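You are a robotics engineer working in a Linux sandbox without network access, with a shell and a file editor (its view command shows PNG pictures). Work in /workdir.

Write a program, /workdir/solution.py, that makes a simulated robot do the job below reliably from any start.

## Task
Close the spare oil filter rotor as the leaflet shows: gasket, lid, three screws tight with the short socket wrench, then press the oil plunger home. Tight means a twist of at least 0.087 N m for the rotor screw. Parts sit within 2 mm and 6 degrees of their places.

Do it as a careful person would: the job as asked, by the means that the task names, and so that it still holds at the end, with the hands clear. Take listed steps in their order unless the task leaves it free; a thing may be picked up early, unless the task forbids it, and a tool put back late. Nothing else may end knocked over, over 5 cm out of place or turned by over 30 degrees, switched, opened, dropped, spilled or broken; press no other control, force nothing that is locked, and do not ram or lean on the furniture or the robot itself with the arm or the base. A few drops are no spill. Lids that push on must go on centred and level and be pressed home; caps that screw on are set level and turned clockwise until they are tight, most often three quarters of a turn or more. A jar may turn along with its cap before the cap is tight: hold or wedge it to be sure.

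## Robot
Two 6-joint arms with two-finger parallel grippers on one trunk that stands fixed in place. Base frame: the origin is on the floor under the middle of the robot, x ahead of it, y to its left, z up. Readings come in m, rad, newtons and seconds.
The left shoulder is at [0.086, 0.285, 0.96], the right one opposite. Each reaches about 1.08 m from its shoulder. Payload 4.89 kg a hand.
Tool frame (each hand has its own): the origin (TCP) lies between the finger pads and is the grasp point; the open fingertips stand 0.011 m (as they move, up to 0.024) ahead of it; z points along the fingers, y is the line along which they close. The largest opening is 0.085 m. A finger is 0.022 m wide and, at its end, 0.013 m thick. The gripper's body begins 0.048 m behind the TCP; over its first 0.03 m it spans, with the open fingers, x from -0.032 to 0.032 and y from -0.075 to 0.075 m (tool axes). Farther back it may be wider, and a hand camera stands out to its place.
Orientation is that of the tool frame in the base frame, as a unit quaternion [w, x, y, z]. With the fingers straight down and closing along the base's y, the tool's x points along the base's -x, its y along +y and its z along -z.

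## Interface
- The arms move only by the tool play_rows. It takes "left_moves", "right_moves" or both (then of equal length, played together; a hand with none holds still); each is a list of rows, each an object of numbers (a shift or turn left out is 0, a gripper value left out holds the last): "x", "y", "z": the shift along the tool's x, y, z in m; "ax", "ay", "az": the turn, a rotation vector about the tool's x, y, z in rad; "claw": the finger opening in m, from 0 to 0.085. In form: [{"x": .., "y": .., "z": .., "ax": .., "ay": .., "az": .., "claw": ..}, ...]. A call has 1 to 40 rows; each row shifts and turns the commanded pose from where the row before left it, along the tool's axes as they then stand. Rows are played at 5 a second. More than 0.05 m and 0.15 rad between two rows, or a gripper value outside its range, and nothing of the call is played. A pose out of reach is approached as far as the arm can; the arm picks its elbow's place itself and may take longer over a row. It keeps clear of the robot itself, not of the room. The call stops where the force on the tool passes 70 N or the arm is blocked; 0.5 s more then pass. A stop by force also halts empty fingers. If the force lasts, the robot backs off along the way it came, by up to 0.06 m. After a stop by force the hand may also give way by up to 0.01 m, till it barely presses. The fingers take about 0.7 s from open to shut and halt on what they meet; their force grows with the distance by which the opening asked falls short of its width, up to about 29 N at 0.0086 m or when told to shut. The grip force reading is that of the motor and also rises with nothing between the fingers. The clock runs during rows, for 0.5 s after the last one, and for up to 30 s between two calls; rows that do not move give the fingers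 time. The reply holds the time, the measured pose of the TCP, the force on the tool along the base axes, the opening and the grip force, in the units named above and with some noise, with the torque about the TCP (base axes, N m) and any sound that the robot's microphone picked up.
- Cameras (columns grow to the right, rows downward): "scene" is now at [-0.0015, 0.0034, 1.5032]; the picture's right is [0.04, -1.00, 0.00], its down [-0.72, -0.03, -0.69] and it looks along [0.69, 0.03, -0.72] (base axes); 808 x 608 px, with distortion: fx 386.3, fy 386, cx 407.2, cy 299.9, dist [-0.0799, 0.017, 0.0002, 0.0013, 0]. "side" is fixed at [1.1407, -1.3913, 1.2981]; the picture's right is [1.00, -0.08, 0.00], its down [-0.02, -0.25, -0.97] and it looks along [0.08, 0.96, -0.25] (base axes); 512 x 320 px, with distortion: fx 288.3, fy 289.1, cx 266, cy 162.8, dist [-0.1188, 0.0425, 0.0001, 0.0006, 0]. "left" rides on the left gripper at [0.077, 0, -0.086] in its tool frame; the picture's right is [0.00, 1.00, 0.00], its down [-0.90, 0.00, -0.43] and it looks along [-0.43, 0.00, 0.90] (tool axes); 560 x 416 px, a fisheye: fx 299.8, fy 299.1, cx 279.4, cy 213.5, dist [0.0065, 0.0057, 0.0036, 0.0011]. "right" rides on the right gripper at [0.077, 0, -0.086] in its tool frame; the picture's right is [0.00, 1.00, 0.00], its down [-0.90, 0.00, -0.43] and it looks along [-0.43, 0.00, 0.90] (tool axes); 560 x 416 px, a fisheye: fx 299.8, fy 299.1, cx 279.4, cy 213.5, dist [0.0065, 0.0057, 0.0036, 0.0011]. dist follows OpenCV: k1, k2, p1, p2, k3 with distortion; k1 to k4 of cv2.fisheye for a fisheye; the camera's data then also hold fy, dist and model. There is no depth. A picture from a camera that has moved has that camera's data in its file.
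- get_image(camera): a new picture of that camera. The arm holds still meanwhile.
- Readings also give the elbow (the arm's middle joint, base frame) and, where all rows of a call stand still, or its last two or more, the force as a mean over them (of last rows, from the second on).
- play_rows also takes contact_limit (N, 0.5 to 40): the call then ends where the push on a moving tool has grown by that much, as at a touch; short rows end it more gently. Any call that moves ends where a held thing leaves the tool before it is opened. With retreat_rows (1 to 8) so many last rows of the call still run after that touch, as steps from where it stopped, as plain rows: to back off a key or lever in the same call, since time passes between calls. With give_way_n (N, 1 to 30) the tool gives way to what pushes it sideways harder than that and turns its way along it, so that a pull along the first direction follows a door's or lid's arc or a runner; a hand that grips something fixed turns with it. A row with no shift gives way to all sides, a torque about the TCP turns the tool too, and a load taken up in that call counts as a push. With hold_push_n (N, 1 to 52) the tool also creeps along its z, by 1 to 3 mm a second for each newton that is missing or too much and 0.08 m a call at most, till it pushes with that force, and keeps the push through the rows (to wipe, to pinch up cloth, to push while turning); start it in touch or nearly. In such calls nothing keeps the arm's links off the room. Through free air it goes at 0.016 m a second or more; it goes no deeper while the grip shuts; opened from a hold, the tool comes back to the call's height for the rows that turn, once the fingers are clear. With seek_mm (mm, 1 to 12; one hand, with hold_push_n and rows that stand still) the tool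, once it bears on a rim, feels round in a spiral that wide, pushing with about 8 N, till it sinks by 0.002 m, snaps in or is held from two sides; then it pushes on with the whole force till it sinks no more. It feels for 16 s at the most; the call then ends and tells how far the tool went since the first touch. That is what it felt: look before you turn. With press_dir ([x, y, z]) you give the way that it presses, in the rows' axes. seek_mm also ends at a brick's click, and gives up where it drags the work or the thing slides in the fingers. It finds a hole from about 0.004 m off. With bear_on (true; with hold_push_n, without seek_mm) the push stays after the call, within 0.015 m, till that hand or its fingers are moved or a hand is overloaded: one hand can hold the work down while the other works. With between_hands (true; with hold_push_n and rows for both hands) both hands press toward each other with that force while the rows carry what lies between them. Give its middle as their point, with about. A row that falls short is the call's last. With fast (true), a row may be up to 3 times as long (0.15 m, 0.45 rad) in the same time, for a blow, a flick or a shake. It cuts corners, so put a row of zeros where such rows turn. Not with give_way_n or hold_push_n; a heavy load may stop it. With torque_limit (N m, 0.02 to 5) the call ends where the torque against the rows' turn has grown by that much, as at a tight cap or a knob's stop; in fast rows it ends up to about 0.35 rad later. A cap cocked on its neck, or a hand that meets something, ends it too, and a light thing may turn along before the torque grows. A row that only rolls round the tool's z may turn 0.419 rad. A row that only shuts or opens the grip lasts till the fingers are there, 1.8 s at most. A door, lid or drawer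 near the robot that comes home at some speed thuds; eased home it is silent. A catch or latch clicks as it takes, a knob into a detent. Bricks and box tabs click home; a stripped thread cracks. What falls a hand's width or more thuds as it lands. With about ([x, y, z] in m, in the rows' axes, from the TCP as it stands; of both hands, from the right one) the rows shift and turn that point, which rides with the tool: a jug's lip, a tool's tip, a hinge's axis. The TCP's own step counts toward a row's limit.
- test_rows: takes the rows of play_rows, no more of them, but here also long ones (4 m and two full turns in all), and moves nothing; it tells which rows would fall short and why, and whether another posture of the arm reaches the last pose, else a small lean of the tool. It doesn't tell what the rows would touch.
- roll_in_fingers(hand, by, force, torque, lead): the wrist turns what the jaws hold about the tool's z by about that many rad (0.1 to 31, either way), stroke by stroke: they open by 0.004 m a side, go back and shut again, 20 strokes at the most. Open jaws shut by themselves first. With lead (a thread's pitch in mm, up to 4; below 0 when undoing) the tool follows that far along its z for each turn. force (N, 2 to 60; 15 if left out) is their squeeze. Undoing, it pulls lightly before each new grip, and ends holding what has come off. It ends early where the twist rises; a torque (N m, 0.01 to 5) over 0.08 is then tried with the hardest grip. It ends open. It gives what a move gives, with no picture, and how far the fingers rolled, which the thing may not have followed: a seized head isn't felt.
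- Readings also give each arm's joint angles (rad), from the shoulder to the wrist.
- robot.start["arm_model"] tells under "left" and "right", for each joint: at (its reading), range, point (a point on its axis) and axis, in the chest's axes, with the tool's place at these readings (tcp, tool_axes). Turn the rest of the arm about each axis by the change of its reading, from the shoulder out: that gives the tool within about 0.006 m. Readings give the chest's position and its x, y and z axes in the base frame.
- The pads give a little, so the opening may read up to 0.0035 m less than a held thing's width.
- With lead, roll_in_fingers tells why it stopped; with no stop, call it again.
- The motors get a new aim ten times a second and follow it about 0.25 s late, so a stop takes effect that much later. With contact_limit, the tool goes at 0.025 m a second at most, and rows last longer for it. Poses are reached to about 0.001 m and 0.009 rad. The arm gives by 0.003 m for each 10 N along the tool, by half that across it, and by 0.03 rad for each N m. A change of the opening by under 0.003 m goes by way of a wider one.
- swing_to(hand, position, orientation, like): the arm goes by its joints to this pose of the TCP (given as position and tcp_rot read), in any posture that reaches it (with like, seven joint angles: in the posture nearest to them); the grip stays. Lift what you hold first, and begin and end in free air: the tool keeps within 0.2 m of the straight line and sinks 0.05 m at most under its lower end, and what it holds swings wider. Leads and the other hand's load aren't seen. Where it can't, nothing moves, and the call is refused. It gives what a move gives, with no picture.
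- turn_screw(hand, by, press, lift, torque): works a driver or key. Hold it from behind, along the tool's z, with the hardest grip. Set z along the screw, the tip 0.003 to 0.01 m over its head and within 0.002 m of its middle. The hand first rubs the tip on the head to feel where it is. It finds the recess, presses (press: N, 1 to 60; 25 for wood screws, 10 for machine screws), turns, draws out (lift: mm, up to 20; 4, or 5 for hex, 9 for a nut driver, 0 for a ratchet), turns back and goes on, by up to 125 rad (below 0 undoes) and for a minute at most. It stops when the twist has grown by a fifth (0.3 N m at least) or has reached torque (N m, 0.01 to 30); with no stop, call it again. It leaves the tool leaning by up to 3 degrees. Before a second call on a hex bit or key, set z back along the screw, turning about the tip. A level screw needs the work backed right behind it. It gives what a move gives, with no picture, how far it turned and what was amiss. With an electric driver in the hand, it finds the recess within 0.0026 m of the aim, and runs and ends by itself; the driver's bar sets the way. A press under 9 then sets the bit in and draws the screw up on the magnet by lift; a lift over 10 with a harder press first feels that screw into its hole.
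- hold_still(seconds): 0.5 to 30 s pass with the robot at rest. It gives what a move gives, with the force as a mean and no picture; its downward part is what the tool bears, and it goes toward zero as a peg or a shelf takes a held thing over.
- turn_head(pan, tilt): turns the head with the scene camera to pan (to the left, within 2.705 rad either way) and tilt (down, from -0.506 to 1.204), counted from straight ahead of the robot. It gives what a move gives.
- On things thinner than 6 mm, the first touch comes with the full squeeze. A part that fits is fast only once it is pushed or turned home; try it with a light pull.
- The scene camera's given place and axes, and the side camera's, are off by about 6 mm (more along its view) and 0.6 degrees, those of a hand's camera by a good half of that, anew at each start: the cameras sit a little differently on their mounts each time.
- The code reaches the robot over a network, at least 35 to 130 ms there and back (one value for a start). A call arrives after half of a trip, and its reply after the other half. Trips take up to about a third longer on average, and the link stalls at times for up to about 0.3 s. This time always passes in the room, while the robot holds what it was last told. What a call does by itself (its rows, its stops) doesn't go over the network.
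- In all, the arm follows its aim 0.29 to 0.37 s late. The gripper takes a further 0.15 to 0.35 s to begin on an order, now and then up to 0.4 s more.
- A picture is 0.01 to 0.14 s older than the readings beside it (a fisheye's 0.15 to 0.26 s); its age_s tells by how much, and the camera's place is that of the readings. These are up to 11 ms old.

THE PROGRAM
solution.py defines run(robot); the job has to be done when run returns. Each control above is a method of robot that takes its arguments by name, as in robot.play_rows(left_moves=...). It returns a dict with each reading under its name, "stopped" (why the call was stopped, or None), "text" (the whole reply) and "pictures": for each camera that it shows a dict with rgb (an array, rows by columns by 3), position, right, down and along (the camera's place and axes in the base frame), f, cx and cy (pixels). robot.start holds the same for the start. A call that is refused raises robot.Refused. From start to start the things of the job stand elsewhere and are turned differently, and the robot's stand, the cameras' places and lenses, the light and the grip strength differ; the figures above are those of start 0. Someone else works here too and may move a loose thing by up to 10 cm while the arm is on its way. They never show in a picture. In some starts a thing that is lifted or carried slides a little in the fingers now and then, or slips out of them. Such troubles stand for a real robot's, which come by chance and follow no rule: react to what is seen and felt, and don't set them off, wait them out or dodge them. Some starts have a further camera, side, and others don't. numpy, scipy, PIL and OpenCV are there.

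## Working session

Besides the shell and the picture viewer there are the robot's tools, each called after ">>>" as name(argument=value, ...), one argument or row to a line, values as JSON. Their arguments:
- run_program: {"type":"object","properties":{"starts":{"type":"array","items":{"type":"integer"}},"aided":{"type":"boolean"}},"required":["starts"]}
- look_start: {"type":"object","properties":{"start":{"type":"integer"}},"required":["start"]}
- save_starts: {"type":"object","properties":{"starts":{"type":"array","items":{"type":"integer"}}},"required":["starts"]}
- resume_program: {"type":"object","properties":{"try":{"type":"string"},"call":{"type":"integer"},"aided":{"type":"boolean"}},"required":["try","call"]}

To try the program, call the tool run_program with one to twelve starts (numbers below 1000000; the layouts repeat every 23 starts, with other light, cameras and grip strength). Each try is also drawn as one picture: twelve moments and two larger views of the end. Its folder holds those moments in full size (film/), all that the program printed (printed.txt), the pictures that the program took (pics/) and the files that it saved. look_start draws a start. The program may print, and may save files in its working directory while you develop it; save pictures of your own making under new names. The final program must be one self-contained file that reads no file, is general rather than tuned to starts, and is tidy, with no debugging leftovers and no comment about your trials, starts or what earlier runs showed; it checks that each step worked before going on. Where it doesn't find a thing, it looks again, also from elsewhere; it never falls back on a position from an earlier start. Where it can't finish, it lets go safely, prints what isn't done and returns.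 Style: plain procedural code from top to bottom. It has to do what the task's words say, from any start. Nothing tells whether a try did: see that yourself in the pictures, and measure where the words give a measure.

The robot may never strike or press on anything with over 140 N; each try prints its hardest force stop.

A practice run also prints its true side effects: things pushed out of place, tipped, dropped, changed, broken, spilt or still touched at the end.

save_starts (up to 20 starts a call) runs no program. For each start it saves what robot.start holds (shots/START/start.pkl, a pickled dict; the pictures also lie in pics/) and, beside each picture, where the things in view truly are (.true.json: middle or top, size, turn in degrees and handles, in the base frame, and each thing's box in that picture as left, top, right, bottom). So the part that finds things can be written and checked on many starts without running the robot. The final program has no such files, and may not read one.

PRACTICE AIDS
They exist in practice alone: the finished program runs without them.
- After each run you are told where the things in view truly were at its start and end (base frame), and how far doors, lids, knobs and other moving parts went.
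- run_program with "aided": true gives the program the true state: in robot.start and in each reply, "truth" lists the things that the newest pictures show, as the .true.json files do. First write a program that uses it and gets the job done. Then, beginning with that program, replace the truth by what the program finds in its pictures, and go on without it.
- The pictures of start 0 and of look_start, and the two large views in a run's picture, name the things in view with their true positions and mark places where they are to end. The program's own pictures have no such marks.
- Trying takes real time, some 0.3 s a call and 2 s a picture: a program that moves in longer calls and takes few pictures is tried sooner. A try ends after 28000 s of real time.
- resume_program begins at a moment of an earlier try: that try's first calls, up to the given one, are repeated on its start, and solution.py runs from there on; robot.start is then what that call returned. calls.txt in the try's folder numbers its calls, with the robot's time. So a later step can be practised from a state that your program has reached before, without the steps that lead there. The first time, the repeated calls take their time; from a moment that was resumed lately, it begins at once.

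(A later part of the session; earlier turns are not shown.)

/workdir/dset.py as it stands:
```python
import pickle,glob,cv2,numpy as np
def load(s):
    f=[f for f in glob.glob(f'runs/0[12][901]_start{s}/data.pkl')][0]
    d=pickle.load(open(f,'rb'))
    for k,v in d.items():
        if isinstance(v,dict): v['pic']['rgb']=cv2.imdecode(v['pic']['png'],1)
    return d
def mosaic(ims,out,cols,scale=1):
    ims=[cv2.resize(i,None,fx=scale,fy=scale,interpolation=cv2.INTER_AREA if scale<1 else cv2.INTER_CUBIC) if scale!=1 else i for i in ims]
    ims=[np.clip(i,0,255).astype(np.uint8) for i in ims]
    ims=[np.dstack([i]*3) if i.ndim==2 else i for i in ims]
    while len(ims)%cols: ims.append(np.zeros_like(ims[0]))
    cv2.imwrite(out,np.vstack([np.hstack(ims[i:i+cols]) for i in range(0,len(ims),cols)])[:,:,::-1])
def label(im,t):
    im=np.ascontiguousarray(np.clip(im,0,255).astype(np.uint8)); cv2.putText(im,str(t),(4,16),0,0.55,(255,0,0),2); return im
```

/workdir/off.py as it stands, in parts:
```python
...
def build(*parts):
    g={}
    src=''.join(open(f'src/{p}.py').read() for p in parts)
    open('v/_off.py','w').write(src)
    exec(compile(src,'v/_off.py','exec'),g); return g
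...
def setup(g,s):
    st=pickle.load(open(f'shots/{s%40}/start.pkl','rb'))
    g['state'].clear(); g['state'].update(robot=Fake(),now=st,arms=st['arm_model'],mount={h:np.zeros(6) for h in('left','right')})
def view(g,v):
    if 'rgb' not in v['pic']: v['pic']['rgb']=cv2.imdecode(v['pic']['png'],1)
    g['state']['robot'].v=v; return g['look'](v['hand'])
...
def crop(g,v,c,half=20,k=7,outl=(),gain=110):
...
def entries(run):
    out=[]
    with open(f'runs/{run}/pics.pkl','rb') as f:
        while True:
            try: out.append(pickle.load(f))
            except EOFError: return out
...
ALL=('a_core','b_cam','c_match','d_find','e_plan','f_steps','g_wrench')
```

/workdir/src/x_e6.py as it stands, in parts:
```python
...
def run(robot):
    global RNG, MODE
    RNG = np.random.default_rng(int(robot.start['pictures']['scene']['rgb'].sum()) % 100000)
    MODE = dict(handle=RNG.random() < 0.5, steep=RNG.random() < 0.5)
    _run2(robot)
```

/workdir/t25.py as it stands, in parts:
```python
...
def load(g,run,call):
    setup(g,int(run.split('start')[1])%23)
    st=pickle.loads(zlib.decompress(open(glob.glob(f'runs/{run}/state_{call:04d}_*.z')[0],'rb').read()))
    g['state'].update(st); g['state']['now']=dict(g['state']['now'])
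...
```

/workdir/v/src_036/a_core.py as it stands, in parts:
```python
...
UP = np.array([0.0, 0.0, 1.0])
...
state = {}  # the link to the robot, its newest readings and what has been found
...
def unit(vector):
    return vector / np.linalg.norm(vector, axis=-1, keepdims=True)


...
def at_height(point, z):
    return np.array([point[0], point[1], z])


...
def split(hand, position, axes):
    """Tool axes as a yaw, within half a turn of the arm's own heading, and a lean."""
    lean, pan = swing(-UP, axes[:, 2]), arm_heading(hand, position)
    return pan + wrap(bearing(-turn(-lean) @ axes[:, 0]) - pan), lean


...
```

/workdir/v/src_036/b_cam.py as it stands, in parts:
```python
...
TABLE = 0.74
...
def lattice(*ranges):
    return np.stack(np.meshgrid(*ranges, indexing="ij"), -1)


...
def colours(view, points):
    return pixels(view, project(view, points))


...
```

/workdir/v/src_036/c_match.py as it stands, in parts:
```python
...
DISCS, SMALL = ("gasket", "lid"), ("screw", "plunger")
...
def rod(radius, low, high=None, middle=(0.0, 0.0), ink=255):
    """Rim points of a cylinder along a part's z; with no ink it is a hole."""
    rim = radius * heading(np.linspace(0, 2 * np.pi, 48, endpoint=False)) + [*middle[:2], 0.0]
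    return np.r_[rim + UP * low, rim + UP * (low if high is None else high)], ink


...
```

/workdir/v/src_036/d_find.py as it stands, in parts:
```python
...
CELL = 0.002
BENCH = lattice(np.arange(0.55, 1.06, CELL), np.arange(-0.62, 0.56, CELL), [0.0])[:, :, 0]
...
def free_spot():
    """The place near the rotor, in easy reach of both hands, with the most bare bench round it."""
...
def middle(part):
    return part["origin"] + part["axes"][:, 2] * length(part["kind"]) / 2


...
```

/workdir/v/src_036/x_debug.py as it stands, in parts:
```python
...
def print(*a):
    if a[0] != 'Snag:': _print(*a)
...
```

```bash
cd /workdir; for d in runs/036_start41 runs/036_start93; do echo $d; grep -E "rotor|laid lid|seek|in hole|screw set|SNAG|INJECT|search screw" $d/log.txt | sed -E 's/^[0-9]+s\/[0-9]+ //' | cut -c1-170 | head -42; done
```

```text
runs/036_start41
[c49 p21] rotor [0.7855,0.0207,0.792] -0.034 [('g', 0.36), ('l', 0.5), ('w', 0.32), ('p', 0.58), ('s', 0.61), ('s', 0.55), ('s', 0.53)]
[c85 p27] laid lid [1.02,-0.79] 0.19 0.56
[c100 p28] INJECT screw at [0.8128,0.0232,0.8654] row 6 of 7 opening 0.0
[c100 p28] SNAG fit_screws injected slip
[c115 p31] in hole? [2.5,-0.54] 0.12 1.01
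[c115 p31] in hole? [-0.99,1.63] 0.17 1.08
[c115 p31] in hole? [-2.05,-2.41] 0.22 1.08
[c128 p35] search screw [0.8876,0.0303,0.7424] [-0.87,-0.36,0.33] 0.6169 False
[c149 p36] seek screw [-0.76,0.11,-0.34] 3 (right hand): it sank and bears again, or is held from two side
[c153 p37] check screw set truth-est [-0.52,-0.64,0.15] tilt 0 yaw 77.0 105.0 [0.813,0.02,0.8]
[c176 p41] search screw [0.6881,-0.035,0.7469] [0.7,-0.7,-0.17] 0.5887 False
[c211 p44] INJECT screw at [0.683,-0.074,0.9672] row 1 of 18 opening 0.0
[c211 p44] SNAG fit_screws injected slip
[c226 p47] in hole? [2.31,-0.35] 0.15 1.1
[c226 p47] in hole? [-1.83,-2.11] 0.2 1.02
[c244 p53] search screw [0.8056,-0.0549,0.7469] [-0.91,0.38,-0.17] 0.6448 False
[c259 p57] search screw [0.8056,-0.0548,0.7469] [-0.91,0.38,-0.17] 0.6588 False
[c284 p61] search screw [0.6852,-0.0402,0.7469] [0.98,-0.0,-0.17] 0.5653 False
[c295 p62] SNAG fit_screws stopped in row 1 (right hand): the held thing left the tool; the commanded pose is now the
[c310 p65] in hole? [-1.18,1.56] 0.16 1.1
[c310 p65] in hole? [-1.82,-2.04] 0.19 1.05
[c342 p79] search screw [0.9046,0.065,0.7424] [-0.87,-0.36,0.33] 0.5686 False
[c364 p83] search screw [0.6854,-0.0373,0.7424] [0.87,-0.36,0.33] 0.5877 False
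[c401 p87] SNAG fit_screws stopped in row 2 (right hand): the held thing left the tool; the commanded pose is now the
[c416 p90] in hole? [-1.83,1.55] 0.15 1.11
[c416 p90] in hole? [-1.69,-2.12] 0.21 1.07
[c434 p96] search screw [0.6926,0.0234,0.74] [0.0,0.0,1.0] 0.5478 False
[c447 p100] search screw [0.6926,0.0234,0.74] [0.0,0.0,1.0] 0.5479 False
[c482 p104] SNAG fit_screws stopped in row 1 (right hand): the held thing left the tool; the commanded pose is now the
[c497 p107] in hole? [-1.36,1.51] 0.15 1.09
[c497 p107] in hole? [-1.05,-2.34] 0.19 1.05
[c529 p121] search screw [0.7849,-0.1763,0.7424] [-0.36,0.87,0.33] 0.5802 False
[c552 p125] search screw [0.6853,-0.0402,0.7469] [0.98,-0.0,-0.17] 0.5207 False
[c593 p130] seek screw [-1.73,1.28,0.7] 
[c595 p130] seek screw [-7.68,5.13,-1.18] 
[c606 p132] SNAG fit_screws the screw cannot be brought to its place
[c624 p135] search screw [0.6906,-0.0451,0.7469] [-0.38,0.91,-0.17] 0.6208 False
[c632 p136] SNAG fit_screws stopped in row 5 (left hand): the held thing left the tool; the commanded pose is now the 
[c647 p139] in hole? [0.63,0.29] 0.14 1.02
[c647 p139] in hole? [-2.86,-1.15] 0.23 1.05
[c706 p162] search screw [0.6326,0.128,0.7424] [0.0,-0.95,0.33] 0.3099 False
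[c787 p192] search screw [0.6938,0.0175,0.7469] [0.38,-0.91,-0.17] 0.3976 False
runs/036_start93
[c49 p21] rotor [0.7855,0.07,0.792] 0.0148 [('g', 0.37), ('l', 0.6), ('w', 0.33), ('p', 0.46), ('s', 0.67), ('s', 0.64), ('s', 0.59)]
[c59 p22] INJECT gasket at [0.7255,0.2305,0.8414] row 0 of 2 opening 0.0003
[c59 p22] SNAG fit_gasket injected slip
[c65 p22] rotor [0.7855,0.07,0.792] 0.0148 [('l', 0.6), ('w', 0.33), ('p', 0.46), ('s', 0.67), ('s', 0.64), ('s', 0.59)]
[c108 p29] INJECT lid at [0.8379,0.1992,0.8517] row 0 of 2 opening 0.0
[c108 p29] SNAG fit_lid injected slip
[c133 p33] INJECT lid at [0.8364,0.1975,0.8973] row 0 of 4 opening 0.0
[c133 p33] SNAG fit_lid injected slip
[c185 p44] laid lid [-0.59,0.11] -0.31 0.56
[c205 p45] INJECT screw at [0.7666,0.0986,0.8659] row 1 of 6 opening 0.0001
[c205 p45] SNAG fit_screws injected slip
[c220 p48] in hole? [-3.26,2.56] 0.1 1.06
[c220 p48] in hole? [-3.3,-0.31] 0.18 1.08
[c220 p48] in hole? [1.03,2.21] 0.17 1.1
[c235 p49] INJECT screw at [0.8164,0.0682,0.8597] row 7 of 8 opening 0.0002
[c235 p49] SNAG fit_screws injected slip
[c250 p52] in hole? [1.06,-0.63] 0.2 1.04
[c250 p52] in hole? [-3.3,-0.68] 0.2 1.1
[c250 p52] in hole? [1.0,2.06] 0.19 1.08
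[c267 p53] seek screw [-1.34,0.05,3.8] 
[c269 p53] seek screw [-0.03,-4.08,3.3] 
[c273 p54] check screw set truth-est [-2.45,-3.97,0.15] tilt 28 yaw 106.0 -30.0 [0.811,0.066,0.8]
[c292 p60] search screw [0.8035,0.0564,0.7989] [0.47,0.82,0.33] 0.66 True
[c292 p60] SNAG fit_screws the screw is out of reach
[c306 p63] in hole? [-0.5,0.2] 0.16 0.97
[c306 p63] in hole? [0.22,2.54] 0.14 0.99
[c324 p69] search screw [0.7993,0.0598,0.7989] [0.82,0.47,0.33] 0.6593 True
[c324 p69] SNAG fit_screws the screw is out of reach
[c338 p72] in hole? [-0.74,-0.99] 0.15 0.98
[c338 p72] in hole? [0.62,2.88] 0.16 1.02
[c356 p78] search screw [0.7193,0.1288,0.74] [0.0,0.0,1.0] 0.5296 False
[c376 p79] seek screw [0.15,0.72,-0.39]  3 (left hand): it sank and bears again, or is held from two side
[c380 p80] check screw set truth-est [-0.46,0.28,0.15] tilt 0 yaw 1.0 60.0 [0.771,0.046,0.8]
[c399 p86] search screw [0.8645,0.0785,0.7469] [0.7,-0.7,-0.17] 0.6316 False
[c425 p90] search screw [0.6818,0.0192,0.7469] [0.7,-0.7,-0.17] 0.6503 False
[c437 p91] SNAG fit_screws stopped in row 7 (left hand): the held thing left the tool; the commanded pose is now the 
[c452 p94] in hole? [1.46,0.15] 0.16 1.08
[c470 p100] search screw [0.6843,0.0079,0.7469] [-0.38,0.91,-0.17] 0.5661 False
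[c515 p105] seek screw [-0.47,-0.86,0.39] 3 (right hand): it sank and bears again, or is held from two side
[c519 p106] check screw set truth-est [-0.44,-0.21,0.15] tilt 0 yaw 29.0 30.0 [0.771,0.094,0.8]
[c529 p107] INJECT handle True
[c538 p109] SNAG tighten_screws the wrench has slid too far in the fingers
```

```bash
cd /workdir; grep -v candidate runs/036_start41/log.txt | awk '/\[c28[4-9]|\[c29[0-5]|\[c36[4-9]|\[c3[7-9][0-9]|\[c40[01]|\[c44[7-9]|\[c4[5-7][0-9]|\[c48[0-2]|\[c62[4-9]|\[c63[0-2]/' | grep -v settle | cut -c1-170; sed -n '286,296p;392,402p;474,483p' runs/036_start41/calls.txt | cut -c1-150
```

```text
542s/742 [c284 p61] search screw [0.6852,-0.0402,0.7469] [0.98,-0.0,-0.17] 0.5653 False
542s/742 [c284 p61] check screw found truth-est [0.04,-0.76,-0.53] tilt 102 yaw 96.0 90.0 [0.693,-0.041,0.745]
542s/743 [c284 p61] plan screw right pass on room 14.7 tool [-1.0,0.0,0.0] [0.0,-0.0,-1.0]
550s/751 [c287 p62] still_there screw [0.75,-0.27] 0.57
550s/751 [c287 p62] check screw before truth-est [-0.31,-0.61,-0.53] tilt 102 yaw 96.0 94.6 [0.693,-0.041,0.745]
558s/756 [c292 p62] shut screw 4.4 [-0.04,0.57,0.02]
561s/759 [c294 p62] sound ['heard: thud']
562s/760 [c295 p62] stopped stopped in row 1 (right hand): the held thing left the tool; the commanded pose is now the measured one
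562s/760 [c295 p62] SNAG fit_screws stopped in row 1 (right hand): the held thing left the tool; the commanded pose is now the
689s/923 [c364 p83] search screw [0.6854,-0.0373,0.7424] [0.87,-0.36,0.33] 0.5877 False
689s/923 [c364 p83] check screw found truth-est [-0.21,-0.83,-0.92] tilt 71 yaw 52.0 67.5 [0.692,-0.041,0.744]
689s/924 [c364 p83] plan screw left pass on room 26.8 tool [-0.92,0.38,-0.0] [-0.0,0.0,-1.0]
698s/930 [c367 p84] still_there screw [0.15,-0.17] 0.42
698s/930 [c367 p84] check screw before truth-est [-0.22,-0.85,-0.92] tilt 71 yaw 52.0 79.0 [0.692,-0.041,0.744]
707s/936 [c372 p84] shut screw 4.6 [0.62,-0.17,0.3]
718s/951 [c379 p86] inspect screw [-0.64,0.01,-1.4] 5.4431 0.49
718s/951 [c379 p86] check screw inspected truth-est [-1.52,-1.26,-0.67] tilt 78 yaw -27.0 89.9 [0.691,-0.044,0.919]
738s/971 [c387 p86] shut screw 9.2 [0.12,0.49,-0.37]
747s/979 [c394 p86] shut screw 8.2 [-0.42,0.44,0.15]
750s/982 [c396 p86] handed over 0.0082
761s/994 [c399 p86] sound ['heard: thud']
762s/997 [c401 p87] stopped stopped in row 2 (right hand): the held thing left the tool; the commanded pose is now the measured one
762s/997 [c401 p87] SNAG fit_screws stopped in row 2 (right hand): the held thing left the tool; the commanded pose is now the
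838s/1089 [c447 p100] search screw [0.6926,0.0234,0.74] [0.0,0.0,1.0] 0.5479 False
838s/1089 [c447 p100] check screw found truth-est [-0.62,-1.36,0.15] tilt 180 yaw 176.0 0.0 [0.692,0.022,0.748]
838s/1090 [c447 p100] plan screw left fit room 12.0 tool [-0.97,0.26,0.0] [0.0,0.0,-1.0]
846s/1098 [c450 p101] still_there screw [-2.54,0.62] 0.5
846s/1098 [c450 p101] check screw before truth-est [-0.62,-1.36,0.15] tilt 180 yaw 176.0 0.0 [0.692,0.022,0.748]
853s/1103 [c454 p101] shut screw 4.3 [-0.22,0.62,-0.1]
856s/1106 [c456 p101] plan screw left pass on room 15.4 tool [-0.87,0.5,0.0] [0.0,0.0,-1.0]
862s/1112 [c460 p102] still_there screw [0.32,1.11] 0.64
862s/1112 [c460 p102] check screw before truth-est [-0.71,0.08,0.15] tilt 180 yaw 172.0 -180.0 [0.692,0.024,0.748]
870s/1117 [c465 p102] shut screw 4.5 [-0.55,-0.18,-0.2]
880s/1132 [c472 p104] inspect screw [-5.19,0.01,0.04] 19.9389 0.17
880s/1132 [c472 p104] check screw inspected truth-est [-3.04,-0.39,-0.01] tilt 135 yaw -164.0 -170.1 [0.692,-0.044,0.92]
905s/1160 [c481 p104] shut screw 7.3 [-0.05,0.05,-1.53]
906s/1162 [c482 p104] stopped stopped in row 1 (right hand): the held thing left the tool; the commanded pose is now the measured one
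906s/1162 [c482 p104] sound ['heard: thud']
906s/1162 [c482 p104] SNAG fit_screws stopped in row 1 (right hand): the held thing left the tool; the commanded pose is now the
1251s/1773 [c624 p135] search screw [0.6906,-0.0451,0.7469] [-0.38,0.91,-0.17] 0.6208 False
1251s/1773 [c624 p135] check screw found truth-est [0.34,-1.05,-0.53] tilt 100 yaw -168.0 -157.5 [0.688,-0.039,0.745]
1251s/1774 [c624 p135] plan screw left pass on room 14.9 tool [-0.38,0.92,0.0] [0.0,-0.0,-1.0]
1260s/1782 [c627 p136] still_there screw [0.12,0.23] 0.64
1260s/1782 [c627 p136] check screw before truth-est [0.35,-1.26,-0.53] tilt 100 yaw -168.0 -152.9 [0.688,-0.039,0.745]
1267s/1787 [c631 p136] shut screw 4.5 [-0.17,-0.28,0.02]
1269s/1789 [c632 p136] stopped stopped in row 5 (left hand): the held thing left the tool; the commanded pose is now the measured one
1269s/1789 [c632 p136] SNAG fit_screws stopped in row 5 (left hand): the held thing left the tool; the commanded pose is now the 
286 550.0 s play_rows
287 550.1 s get_image
288 551.3 s play_rows
289 554.3 s play_rows
290 555.5 s play_rows
291 556.5 s play_rows
292 558.0 s play_rows
293 559.8 s play_rows
294 561.4 s play_rows
295 562.2 s play_rows
296 563.8 s hold_still
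392 745.0 s play_rows
393 746.0 s play_rows
394 747.4 s play_rows
395 748.8 s play_rows
396 750.2 s play_rows
397 755.1 s play_rows
398 756.3 s play_rows
399 760.7 s play_rows
400 760.8 s get_image
401 761.7 s play_rows
402 763.3 s hold_still
474 884.3 s play_rows
475 890.5 s play_rows
476 896.5 s play_rows
477 897.9 s play_rows
478 900.5 s play_rows
479 901.7 s play_rows
480 902.8 s play_rows
481 904.6 s play_rows
482 905.8 s play_rows
483 907.4 s hold_still
```

```bash
cd /workdir; sed -n 1,60p t35.py; ls runs/036_start90 runs/035_start78 | head -50; grep -v -E "candidate|settle" runs/036_start90/log.txt | tail -32 | cut -c1-170
```

```text
# coverage with room: screw lying anywhere within 10 cm of its place
from off import *
import sys,collections,multiprocessing as mp
g=build(*ALL,'h_run')
for n in ('note','check','snapshot','dump'): g[n]=lambda *a,**k: None
globals().update({k:v for k,v in g.items() if not k.startswith('__')})
ST={**pickle.load(open('v/study0.pkl','rb')),**pickle.load(open('v/study1.pkl','rb'))}
def one(s):
    rng=np.random.default_rng(s); setup(g,s); state.update(ST[s],held={},misses=[])
    state['parts']=[p for p in state['parts'] if p['kind'] not in DISCS]
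    screws=[p for p in state['parts'] if p['kind']=='screw']; allp=list(state['parts']); out=[]
    for k in range(24):
        sc=screws[k%3]; pos=middle(sc)+heading(rng.random()*7)*rng.uniform(0.03,0.1); pose_=tipped(rng.choice([71,100]),rng.random()*7)
        if (height_under(pos+0.009*heading(np.arange(8)*0.78))>TABLE).any(): continue
        o,A=resting('screw',pos,TABLE,pose_); part=dict(kind='screw',origin=o,axes=A)
        state['parts']=[p for p in allp if p is not sc]+[part]
        m,h,grip=plan_grip(part,[seats_on_rotor(hole,FACE,24) for hole in holes_of(*state['rotor'])])
        room=clearance(obstacles(middle(part),part),*tool_at(o,A,grip),grip) if grip else -1
        w=[p for p in allp if p['kind']=='wrench'][0]
        out.append((grip['use'] if grip else 'none',room,s,(pos-w['origin'])[:2].round(3).tolist(),(pos-state['rotor'][0])[:2].round(3).tolist()))
    return out
if __name__=='__main__':
    with mp.Pool(2) as p: R=sum(p.map(one,range(23),1),[])
    print(len(R),collections.Counter(r[0] for r in R),'room<1:',sum(r[1]<0.001 for r in R),'room<3:',sum(r[1]<0.003 for r in R))
    for r in R:
        if r[1]<0.001: print(r[0],round(r[1]*1e3,1),r[2],'w',r[3],'r',r[4])
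runs/035_start78:
calls.txt
film
film.png
log.txt
pics
pics.pkl
printed.txt
solution.py
state_0000_study_bench.z
state_0049_fit_gasket.z
state_0078_fit_lid.z
state_0098_fit_screws.z
state_0154_tighten_screws.z
state_0349_put_wrench_back.z
state_0368_fit_plunger.z
state_0389_clear_away.z

runs/036_start90:
calls.txt
film
film.png
log.txt
pics
pics.pkl
printed.txt
solution.py
state_0000_study_bench.z
state_0049_fit_gasket.z
state_0069_fit_gasket.z
state_0096_fit_gasket.z
state_0130_fit_lid.z
state_0149_fit_lid.z
state_0198_fit_screws.z
state_0220_fit_screws.z
state_0321_fit_screws.z
state_0403_fit_screws.z
state_0806_fit_screws.z
state_0879_fit_screws.z
1082s/1368 [c633 p146] search screw [0.8381,-0.0875,0.7469] [-0.98,0.0,-0.17] 0.3253 False
1082s/1368 [c633 p146] check screw found truth-est [-67.38,107.54,54.47] tilt 0 yaw -135.0 -90.0 [0.763,0.02,0.8]
1082s/1369 [c633 p146] plan screw right pass on room 4.6 tool [-1.0,0.0,-0.0] [-0.0,0.0,-1.0]
1091s/1378 [c636 p147] still_there screw [3.24,-0.46] 0.32
1091s/1378 [c636 p147] check screw before truth-est [-67.38,107.54,54.47] tilt 0 yaw -135.0 -90.0 [0.763,0.02,0.8]
1094s/1380 [c638 p147] stopped stopped in row 6 (right hand): the force on the tool changed by as much as was asked; the commanded pose now l
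1094s/1380 [c638 p147] blocked screw [0.08,0.24,13.28]
1173s/1496 [c689 p167] search screw [0.838,-0.0879,0.7469] [-0.98,0.0,-0.17] 0.3471 False
1173s/1496 [c689 p167] check screw found truth-est [-67.31,107.87,54.47] tilt 0 yaw -135.0 -90.0 [0.763,0.02,0.8]
1173s/1499 [c689 p167] plan screw right pass on room 4.2 tool [-1.0,0.0,-0.0] [-0.0,0.0,-1.0]
1182s/1507 [c692 p168] still_there screw [3.5,-1.19] 0.34
1182s/1507 [c692 p168] check screw before truth-est [-67.31,107.87,54.47] tilt 0 yaw -135.0 -90.0 [0.763,0.02,0.8]
1185s/1509 [c694 p168] stopped stopped in row 8 (right hand): the force on the tool changed by as much as was asked; the commanded pose now l
1185s/1509 [c694 p168] blocked screw [0.65,-1.33,13.08]
1265s/1640 [c745 p188] search screw [0.8381,-0.0877,0.7469] [-0.98,0.0,-0.17] 0.3379 False
1265s/1640 [c745 p188] check screw found truth-est [-67.35,107.66,54.47] tilt 0 yaw -135.0 -90.0 [0.763,0.02,0.8]
1265s/1642 [c745 p188] plan screw right pass on room 4.4 tool [-1.0,0.0,-0.0] [-0.0,0.0,-1.0]
1276s/1651 [c748 p189] still_there screw [3.12,-1.22] 0.36
1276s/1651 [c748 p189] check screw before truth-est [-67.35,107.66,54.47] tilt 0 yaw -135.0 -90.0 [0.763,0.02,0.8]
1279s/1654 [c750 p189] stopped stopped in row 8 (right hand): the force on the tool changed by as much as was asked; the commanded pose now l
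1279s/1654 [c750 p189] blocked screw [-0.59,-0.24,13.18]
1356s/1767 [c801 p209] search screw [0.69,-0.502,0.7424] [-0.87,-0.36,0.33] 0.3547 False
1356s/1767 [c801 p209] check screw found truth-est [37.82,500.87,55.08] tilt 0 yaw -59.0 -67.5 [0.721,-0.004,0.8]
1356s/1767 [c801 p209] SNAG fit_screws the screw is out of reach
1378s/1791 [c815 p212] in hole? [2.41,0.34] 0.19 1.18
1476s/1940 [c874 p235] search screw [0.6908,-0.5052,0.7424] [-0.95,0.0,0.33] 0.3225 False
1476s/1940 [c874 p235] check screw found truth-est [37.59,501.24,55.08] tilt 0 yaw -59.0 -90.0 [0.721,-0.004,0.8]
1476s/1941 [c874 p235] SNAG fit_screws the screw is out of reach
1501s/1964 [c888 p238] in hole? [1.36,2.07] 0.19 1.18
1596s/2088 [c947 p261] truth [(array([0.763, 0.02 , 0.8  ]), 0, -135.0), (array([ 0.721, -0.004,  0.8  ]), 0, -59.0)]
1596s/2088 [c947 p261] QUIT lost screw
1596s/2088 [c947 p261] end
```

View /workdir/start0/pics/000_scene.png

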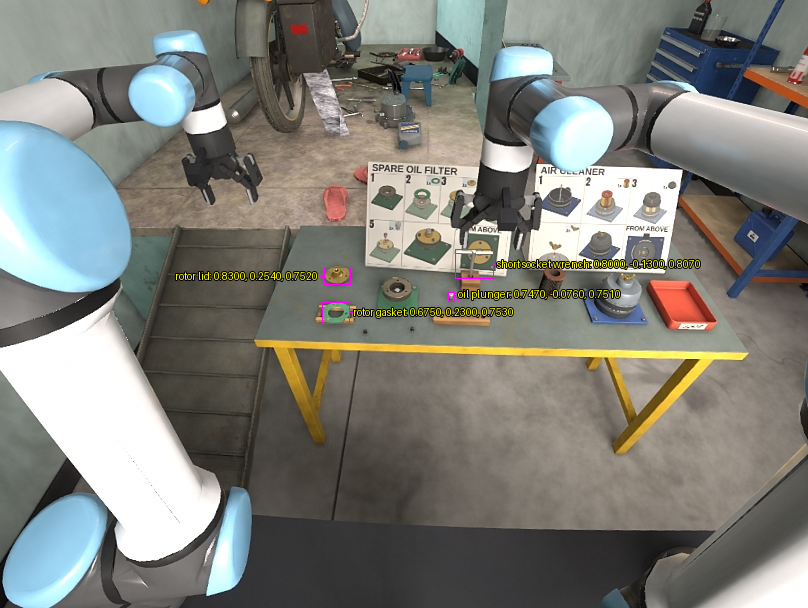

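```bash
cd /workdir; cat > t36.py <<'E'
from off import *
g=build(*ALL,'h_run')
for n in ('note','check','snapshot','dump'): g[n]=lambda *a,**k: None
globals().update({k:v for k,v in g.items() if not k.startswith('__')})
ST={**pickle.load(open('v/study0.pkl','rb')),**pickle.load(open('v/study1.pkl','rb'))}
ims=[]
for s in (0,1,2,3,5,8,13,21):
    setup(g,s); state.update(ST[s],held={},misses=[])
    H=state['heights']; im=cv2.applyColorMap(np.uint8(np.clip((H-TABLE)/0.08,0,1)*255),cv2.COLORMAP_VIRIDIS)
    px=lambda p: (int(round((p[1]-BENCH[0,0,1])/CELL)),int(round((p[0]-BENCH[0,0,0])/CELL)))
    for p in state['parts']: cv2.circle(im,px(middle(p)),18 if p['kind'] in DISCS else 3,(255,255,255),1)
    a=free_spot(); cv2.circle(im,px(a),4,(0,0,255),-1)
    state['parts']=[p for p in state['parts'] if p['kind'] not in DISCS]
    b=free_spot(); cv2.circle(im,px(b),3,(0,255,255),-1); print(s,state['rotor'][0][:2].round(3),a[:2],b[:2])
    ims.append(cv2.resize(im[:220,130:][::-1,::-1],None,fx=1,fy=1))
cv2.imwrite('v/spots.png',np.vstack([np.hstack(ims[:4]),np.hstack(ims[4:])]))
E
python3 t36.py; grep -v -E "candidate|settle" runs/036_start90/log.txt | grep -E "INJECT|SNAG|inspect|plan|search" | sed -n 14,40p | cut -c1-150
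```

```text
0 [0.735 0.071] [ 0.728 -0.026] [ 0.728 -0.026]
1 [0.785 0.07 ] [0.69  0.084] [0.69  0.084]
2 [0.735 0.069] [ 0.756 -0.03 ] [ 0.756 -0.03 ]
3 [ 0.735 -0.029] [0.644 0.044] [0.644 0.044]
5 [0.735 0.069] [0.644 0.14 ] [0.644 0.14 ]
8 [ 0.735 -0.031] [0.644 0.04 ] [0.644 0.04 ]
13 [0.785 0.069] [0.694 0.076] [0.694 0.076]
21 [0.735 0.019] [0.644 0.09 ] [0.644 0.09 ]
259s/341 [c167 p39] plan lid left fit room 44.2 tool [-0.85,0.53,0.0] [0.0,0.0,-1.0]
290s/379 [c186 p41] INJECT lid at [0.7085,0.1176,0.8887] row 8 of 10 opening 0.02
305s/413 [c198 p43] plan screw right fit room 14.1 tool [-0.94,-0.25,-0.25] [0.24,0.06,-0.97]
305s/415 [c198 p43] plan screw right fit room 13.0 tool [-0.87,-0.5,0.0] [0.0,0.0,-1.0]
305s/417 [c198 p43] plan screw right fit room 10.6 tool [-0.62,-0.62,-0.48] [0.34,0.34,-0.88]
337s/448 [c214 p44] INJECT screw at [0.7598,0.0185,0.8654] row 3 of 4 opening 0.0001
337s/448 [c214 p44] SNAG fit_screws injected slip
357s/477 [c229 p47] plan screw right fit room 14.1 tool [-0.94,-0.25,-0.25] [0.24,0.06,-0.97]
357s/480 [c229 p47] plan screw right fit room 10.6 tool [-0.62,-0.62,-0.48] [0.34,0.34,-0.88]
398s/541 [c251 p54] search screw [0.7922,-0.0605,0.74] [0.0,0.0,1.0] 0.5844 False
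398s/543 [c251 p54] plan screw right fit room 10.6 tool [-0.62,-0.62,-0.48] [0.34,0.34,-0.88]
398s/545 [c251 p54] plan screw left fit room 11.1 tool [-0.71,0.71,0.0] [0.0,0.0,-1.0]
420s/564 [c261 p55] plan screw right fit room 10.6 tool [-0.62,-0.62,-0.48] [0.34,0.34,-0.88]
420s/565 [c261 p55] plan screw right pass on room 5.9 tool [-0.5,-0.87,0.0] [0.0,0.0,-1.0]
447s/596 [c277 p58] inspect screw [1.56,0.01,0.24] -3.4377 0.34
447s/596 [c277 p58] check screw inspected truth-est [1.48,-0.37,0.57] tilt 136 yaw 154.0 128.5 [0.644,0.091,0.921]
484s/640 [c293 p60] inspect screw [-0.31,-0.0,0.64] 0.4011 0.35
484s/640 [c293 p60] check screw inspected truth-est [1.11,-0.51,-0.53] tilt 45 yaw -128.0 -89.9 [0.643,0.088,0.918]
509s/671 [c304 p61] plan screw right fit room 10.6 tool [-0.62,-0.62,-0.48] [0.34,0.34,-0.88]
527s/686 [c315 p62] SNAG fit_screws stopped in row 4 (right hand): the held thing left the tool; the commanded pose is now the
561s/723 [c339 p68] search screw [0.8043,-0.2518,0.7424] [-0.67,-0.67,0.33] 0.6035 False
561s/723 [c339 p68] plan screw right set aside room 15.6 tool [-0.58,-0.58,-0.56] [0.4,0.4,-0.83]
579s/738 [c349 p69] plan screw left pass on room 9.0 tool [0.71,0.71,-0.0] [0.0,0.0,-1.0]
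579s/739 [c349 p69] plan screw left pass on room 16.2 tool [0.26,0.97,0.0] [-0.0,-0.0,-1.0]
579s/739 [c349 p69] plan screw left pass on room 11.4 tool [-0.26,0.97,0.0] [-0.0,-0.0,-1.0]
579s/740 [c349 p69] plan screw left pass on room 11.5 tool [-0.71,0.71,0.0] [-0.0,-0.0,-1.0]
579s/741 [c349 p69] plan screw left pass on room 19.2 tool [-0.97,0.26,-0.0] [-0.0,-0.0,-1.0]
```

View /workdir/v/spots.png

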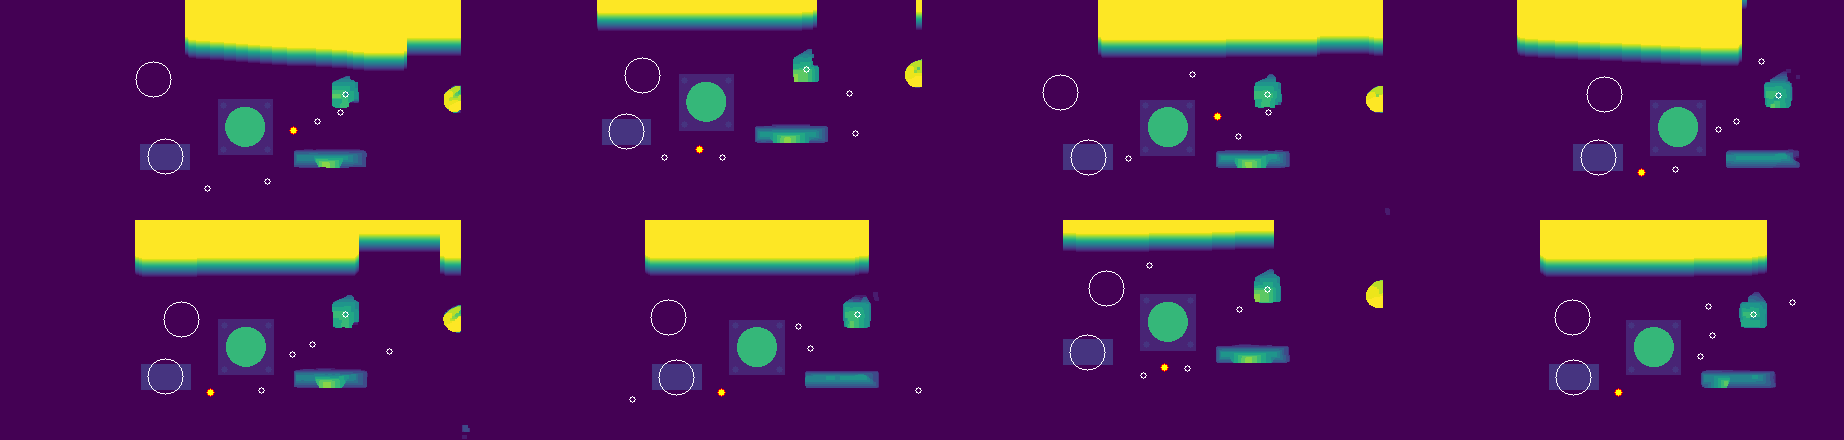

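```bash
cd /workdir; grep -E "search wrench|check wrench found|shut wrench|plan wrench" runs/036_start91/log.txt runs/036_start99/log.txt | cut -c1-170 | head -24; grep -E "search screw|check screw found" runs/036_start96/log.txt | cut -c1-150 | head -6; grep -h -A1 "search screw.*True" runs/03*/log.txt | grep check | cut -c1-120 | head -20
```

```text
runs/036_start91/log.txt:1194s/1616 [c669 p180] plan wrench right fit room 7.0 tool [-0.01,-1.0,0.0] [0.0,0.0,-1.0]
runs/036_start91/log.txt:1211s/1633 [c680 p181] shut wrench 9.0 [-0.36,-0.04,0.39]
runs/036_start91/log.txt:1234s/1664 [c693 p183] plan wrench left pass on room 30.0 tool [-0.0,1.0,0.0] [0.0,0.0,-1.0]
runs/036_start91/log.txt:1234s/1664 [c693 p183] plan wrench left pass on room 16.0 tool [-0.5,0.87,0.0] [-0.0,0.0,-1.0]
runs/036_start91/log.txt:1234s/1664 [c693 p183] plan wrench left pass on room 13.6 tool [-0.87,0.5,0.0] [0.0,0.0,-1.0]
runs/036_start91/log.txt:1234s/1664 [c693 p183] plan wrench left pass on room 11.5 tool [-1.0,0.0,0.0] [0.0,0.0,-1.0]
runs/036_start91/log.txt:1234s/1664 [c693 p183] plan wrench right pass on room 10.2 tool [-0.87,-0.5,0.0] [0.0,0.0,-1.0]
runs/036_start91/log.txt:1234s/1664 [c693 p183] plan wrench right pass on room 12.7 tool [-0.5,-0.87,0.0] [-0.0,-0.0,-1.0]
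runs/036_start91/log.txt:1234s/1664 [c693 p183] plan wrench left pass on room 21.0 tool [0.0,1.0,0.0] [0.0,0.0,-1.0]
runs/036_start91/log.txt:1234s/1664 [c693 p183] plan wrench left pass on room 10.6 tool [-0.5,0.87,0.0] [0.0,-0.0,-1.0]
runs/036_start91/log.txt:1234s/1664 [c693 p183] plan wrench left pass on room 15.3 tool [-0.87,0.5,0.0] [0.0,-0.0,-1.0]
runs/036_start91/log.txt:1234s/1664 [c693 p183] plan wrench left pass on room 17.8 tool [-1.0,0.0,0.0] [0.0,0.0,-1.0]
runs/036_start91/log.txt:1234s/1664 [c693 p183] plan wrench right pass on room 37.6 tool [-0.87,-0.5,0.0] [0.0,0.0,-1.0]
runs/036_start91/log.txt:1234s/1664 [c693 p183] plan wrench right pass on room 30.1 tool [-0.5,-0.87,0.0] [0.0,0.0,-1.0]
runs/036_start91/log.txt:1283s/1726 [c716 p189] search wrench [0.8797,-0.0032,0.7468] [-0.88,0.47,0.0] 0.4764 False
runs/036_start91/log.txt:1283s/1726 [c716 p189] check wrench found truth-est [-0.95,-0.14,0.2] tilt 91 yaw -99.0 -117.8 [0.823,0.026,0.747]
runs/036_start91/log.txt:1283s/1726 [c716 p189] plan wrench left pass on room 6.4 tool [-0.88,0.47,0.0] [0.0,-0.0,-1.0]
runs/036_start91/log.txt:1296s/1738 [c723 p190] shut wrench 13.1 [0.46,0.61,-0.1]
runs/036_start91/log.txt:1313s/1758 [c734 p193] search wrench [0.8806,-0.0016,0.7468] [-0.89,0.46,0.0] 0.4803 False
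runs/036_start91/log.txt:1313s/1758 [c734 p193] check wrench found truth-est [-1.49,-0.09,0.2] tilt 91 yaw -98.0 -117.1 [0.823,0.027,0.747]
runs/036_start91/log.txt:1313s/1758 [c734 p193] plan wrench left pass on room 6.2 tool [-0.89,0.46,0.0] [0.0,-0.0,-1.0]
runs/036_start91/log.txt:1328s/1771 [c743 p194] shut wrench 13.2 [0.45,-0.1,0.2]
runs/036_start91/log.txt:1345s/1792 [c754 p197] search wrench [0.8811,-0.0007,0.7468] [-0.89,0.45,0.0] 0.4811 False
runs/036_start91/log.txt:1345s/1792 [c754 p197] check wrench found truth-est [-0.7,-0.48,0.2] tilt 91 yaw -97.0 -116.6 [0.824,0.027,0.747]
396s/594 [c253 p63] search screw [0.6945,0.0655,0.7504] [0.0,0.95,0.33] 0.5524 False
396s/594 [c253 p63] check screw found truth-est [-0.45,0.04,0.08] tilt 102 yaw -5.0 180.0 [0.694,0.073,0.753]
434s/643 [c276 p69] search screw [0.6941,0.0653,0.7549] [0.0,0.98,-0.17] 0.5523 False
434s/643 [c276 p69] check screw found truth-est [-0.09,-0.03,-0.53] tilt 102 yaw -5.0 180.0 [0.694,0.073,0.753]
472s/686 [c299 p75] search screw [0.6943,0.0652,0.7549] [0.0,0.98,-0.17] 0.5809 False
472s/686 [c299 p75] check screw found truth-est [-0.32,0.04,-0.53] tilt 102 yaw -5.0 180.0 [0.694,0.073,0.753]
514s/825 [c292 p60] check screw found truth-est [3.78,3.18,-1.42] tilt 28 yaw 106.0 150.0 [0.811,0.066,0.8]
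573s/893 [c324 p69] check screw found truth-est [5.31,2.52,-1.42] tilt 28 yaw 106.0 120.0 [0.811,0.066,0.8]
```

```bash
cd /workdir; cat > t37.py <<'E'
from off import *
import zlib
g=build(*ALL,'h_run')
for n in ('note','check','snapshot','dump'): g[n]=lambda *a,**k: None
globals().update({k:v for k,v in g.items() if not k.startswith('__')})
def load(run,pat):
    setup(g,int(run.split('start')[1])); st=pickle.loads(zlib.decompress(open(sorted(glob.glob(f'runs/{run}/state_*{pat}*.z'))[-1],'rb').read())); state.update(st); return entries(run)
if __name__=='__main__':
    E=load('036_start91','tighten'); ims=[]
    for i in (186,187,188,189):
        v=view(g,E[i]); o=np.array([0.8797,-0.0032,0.7468]); z=unit(np.array([-0.88,0.47,0.0])); x=np.cross(z,UP)
        P=o+lattice(np.arange(-0.015,0.015,0.00015),np.arange(-0.01,0.14,0.00015))@np.array([x,z])
        im=np.uint8(np.clip(np.nan_to_num(colours(v,P))**0.8*120,0,255)).copy()
        for k in range(0,14): cv2.line(im,(int((k*0.01+0.01)/0.00015),0),(int((k*0.01+0.01)/0.00015),15),(255,255,0),1)
        ims.append(im)
    a=np.vstack(ims)
    E=load('036_start96','fit_screws'); c=state['rotor'][0]; ims=[]
    for i in (60,61,62,10):
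        v=view(g,E[i]); ims.append(cv2.resize(crop(g,v,at_height(c,0.77),70,3,[([(0,[rod(0.037,0.748,0.792)])],at_height(c,0),np.eye(3),(255,255,0))]),(400,400)))
    cv2.imwrite('v/sock.png',np.hstack([a,np.vstack([np.hstack(ims[:2]),np.hstack(ims[2:])])])[...,::-1])
E
python3 t37.py
```

```text
(no output)
```

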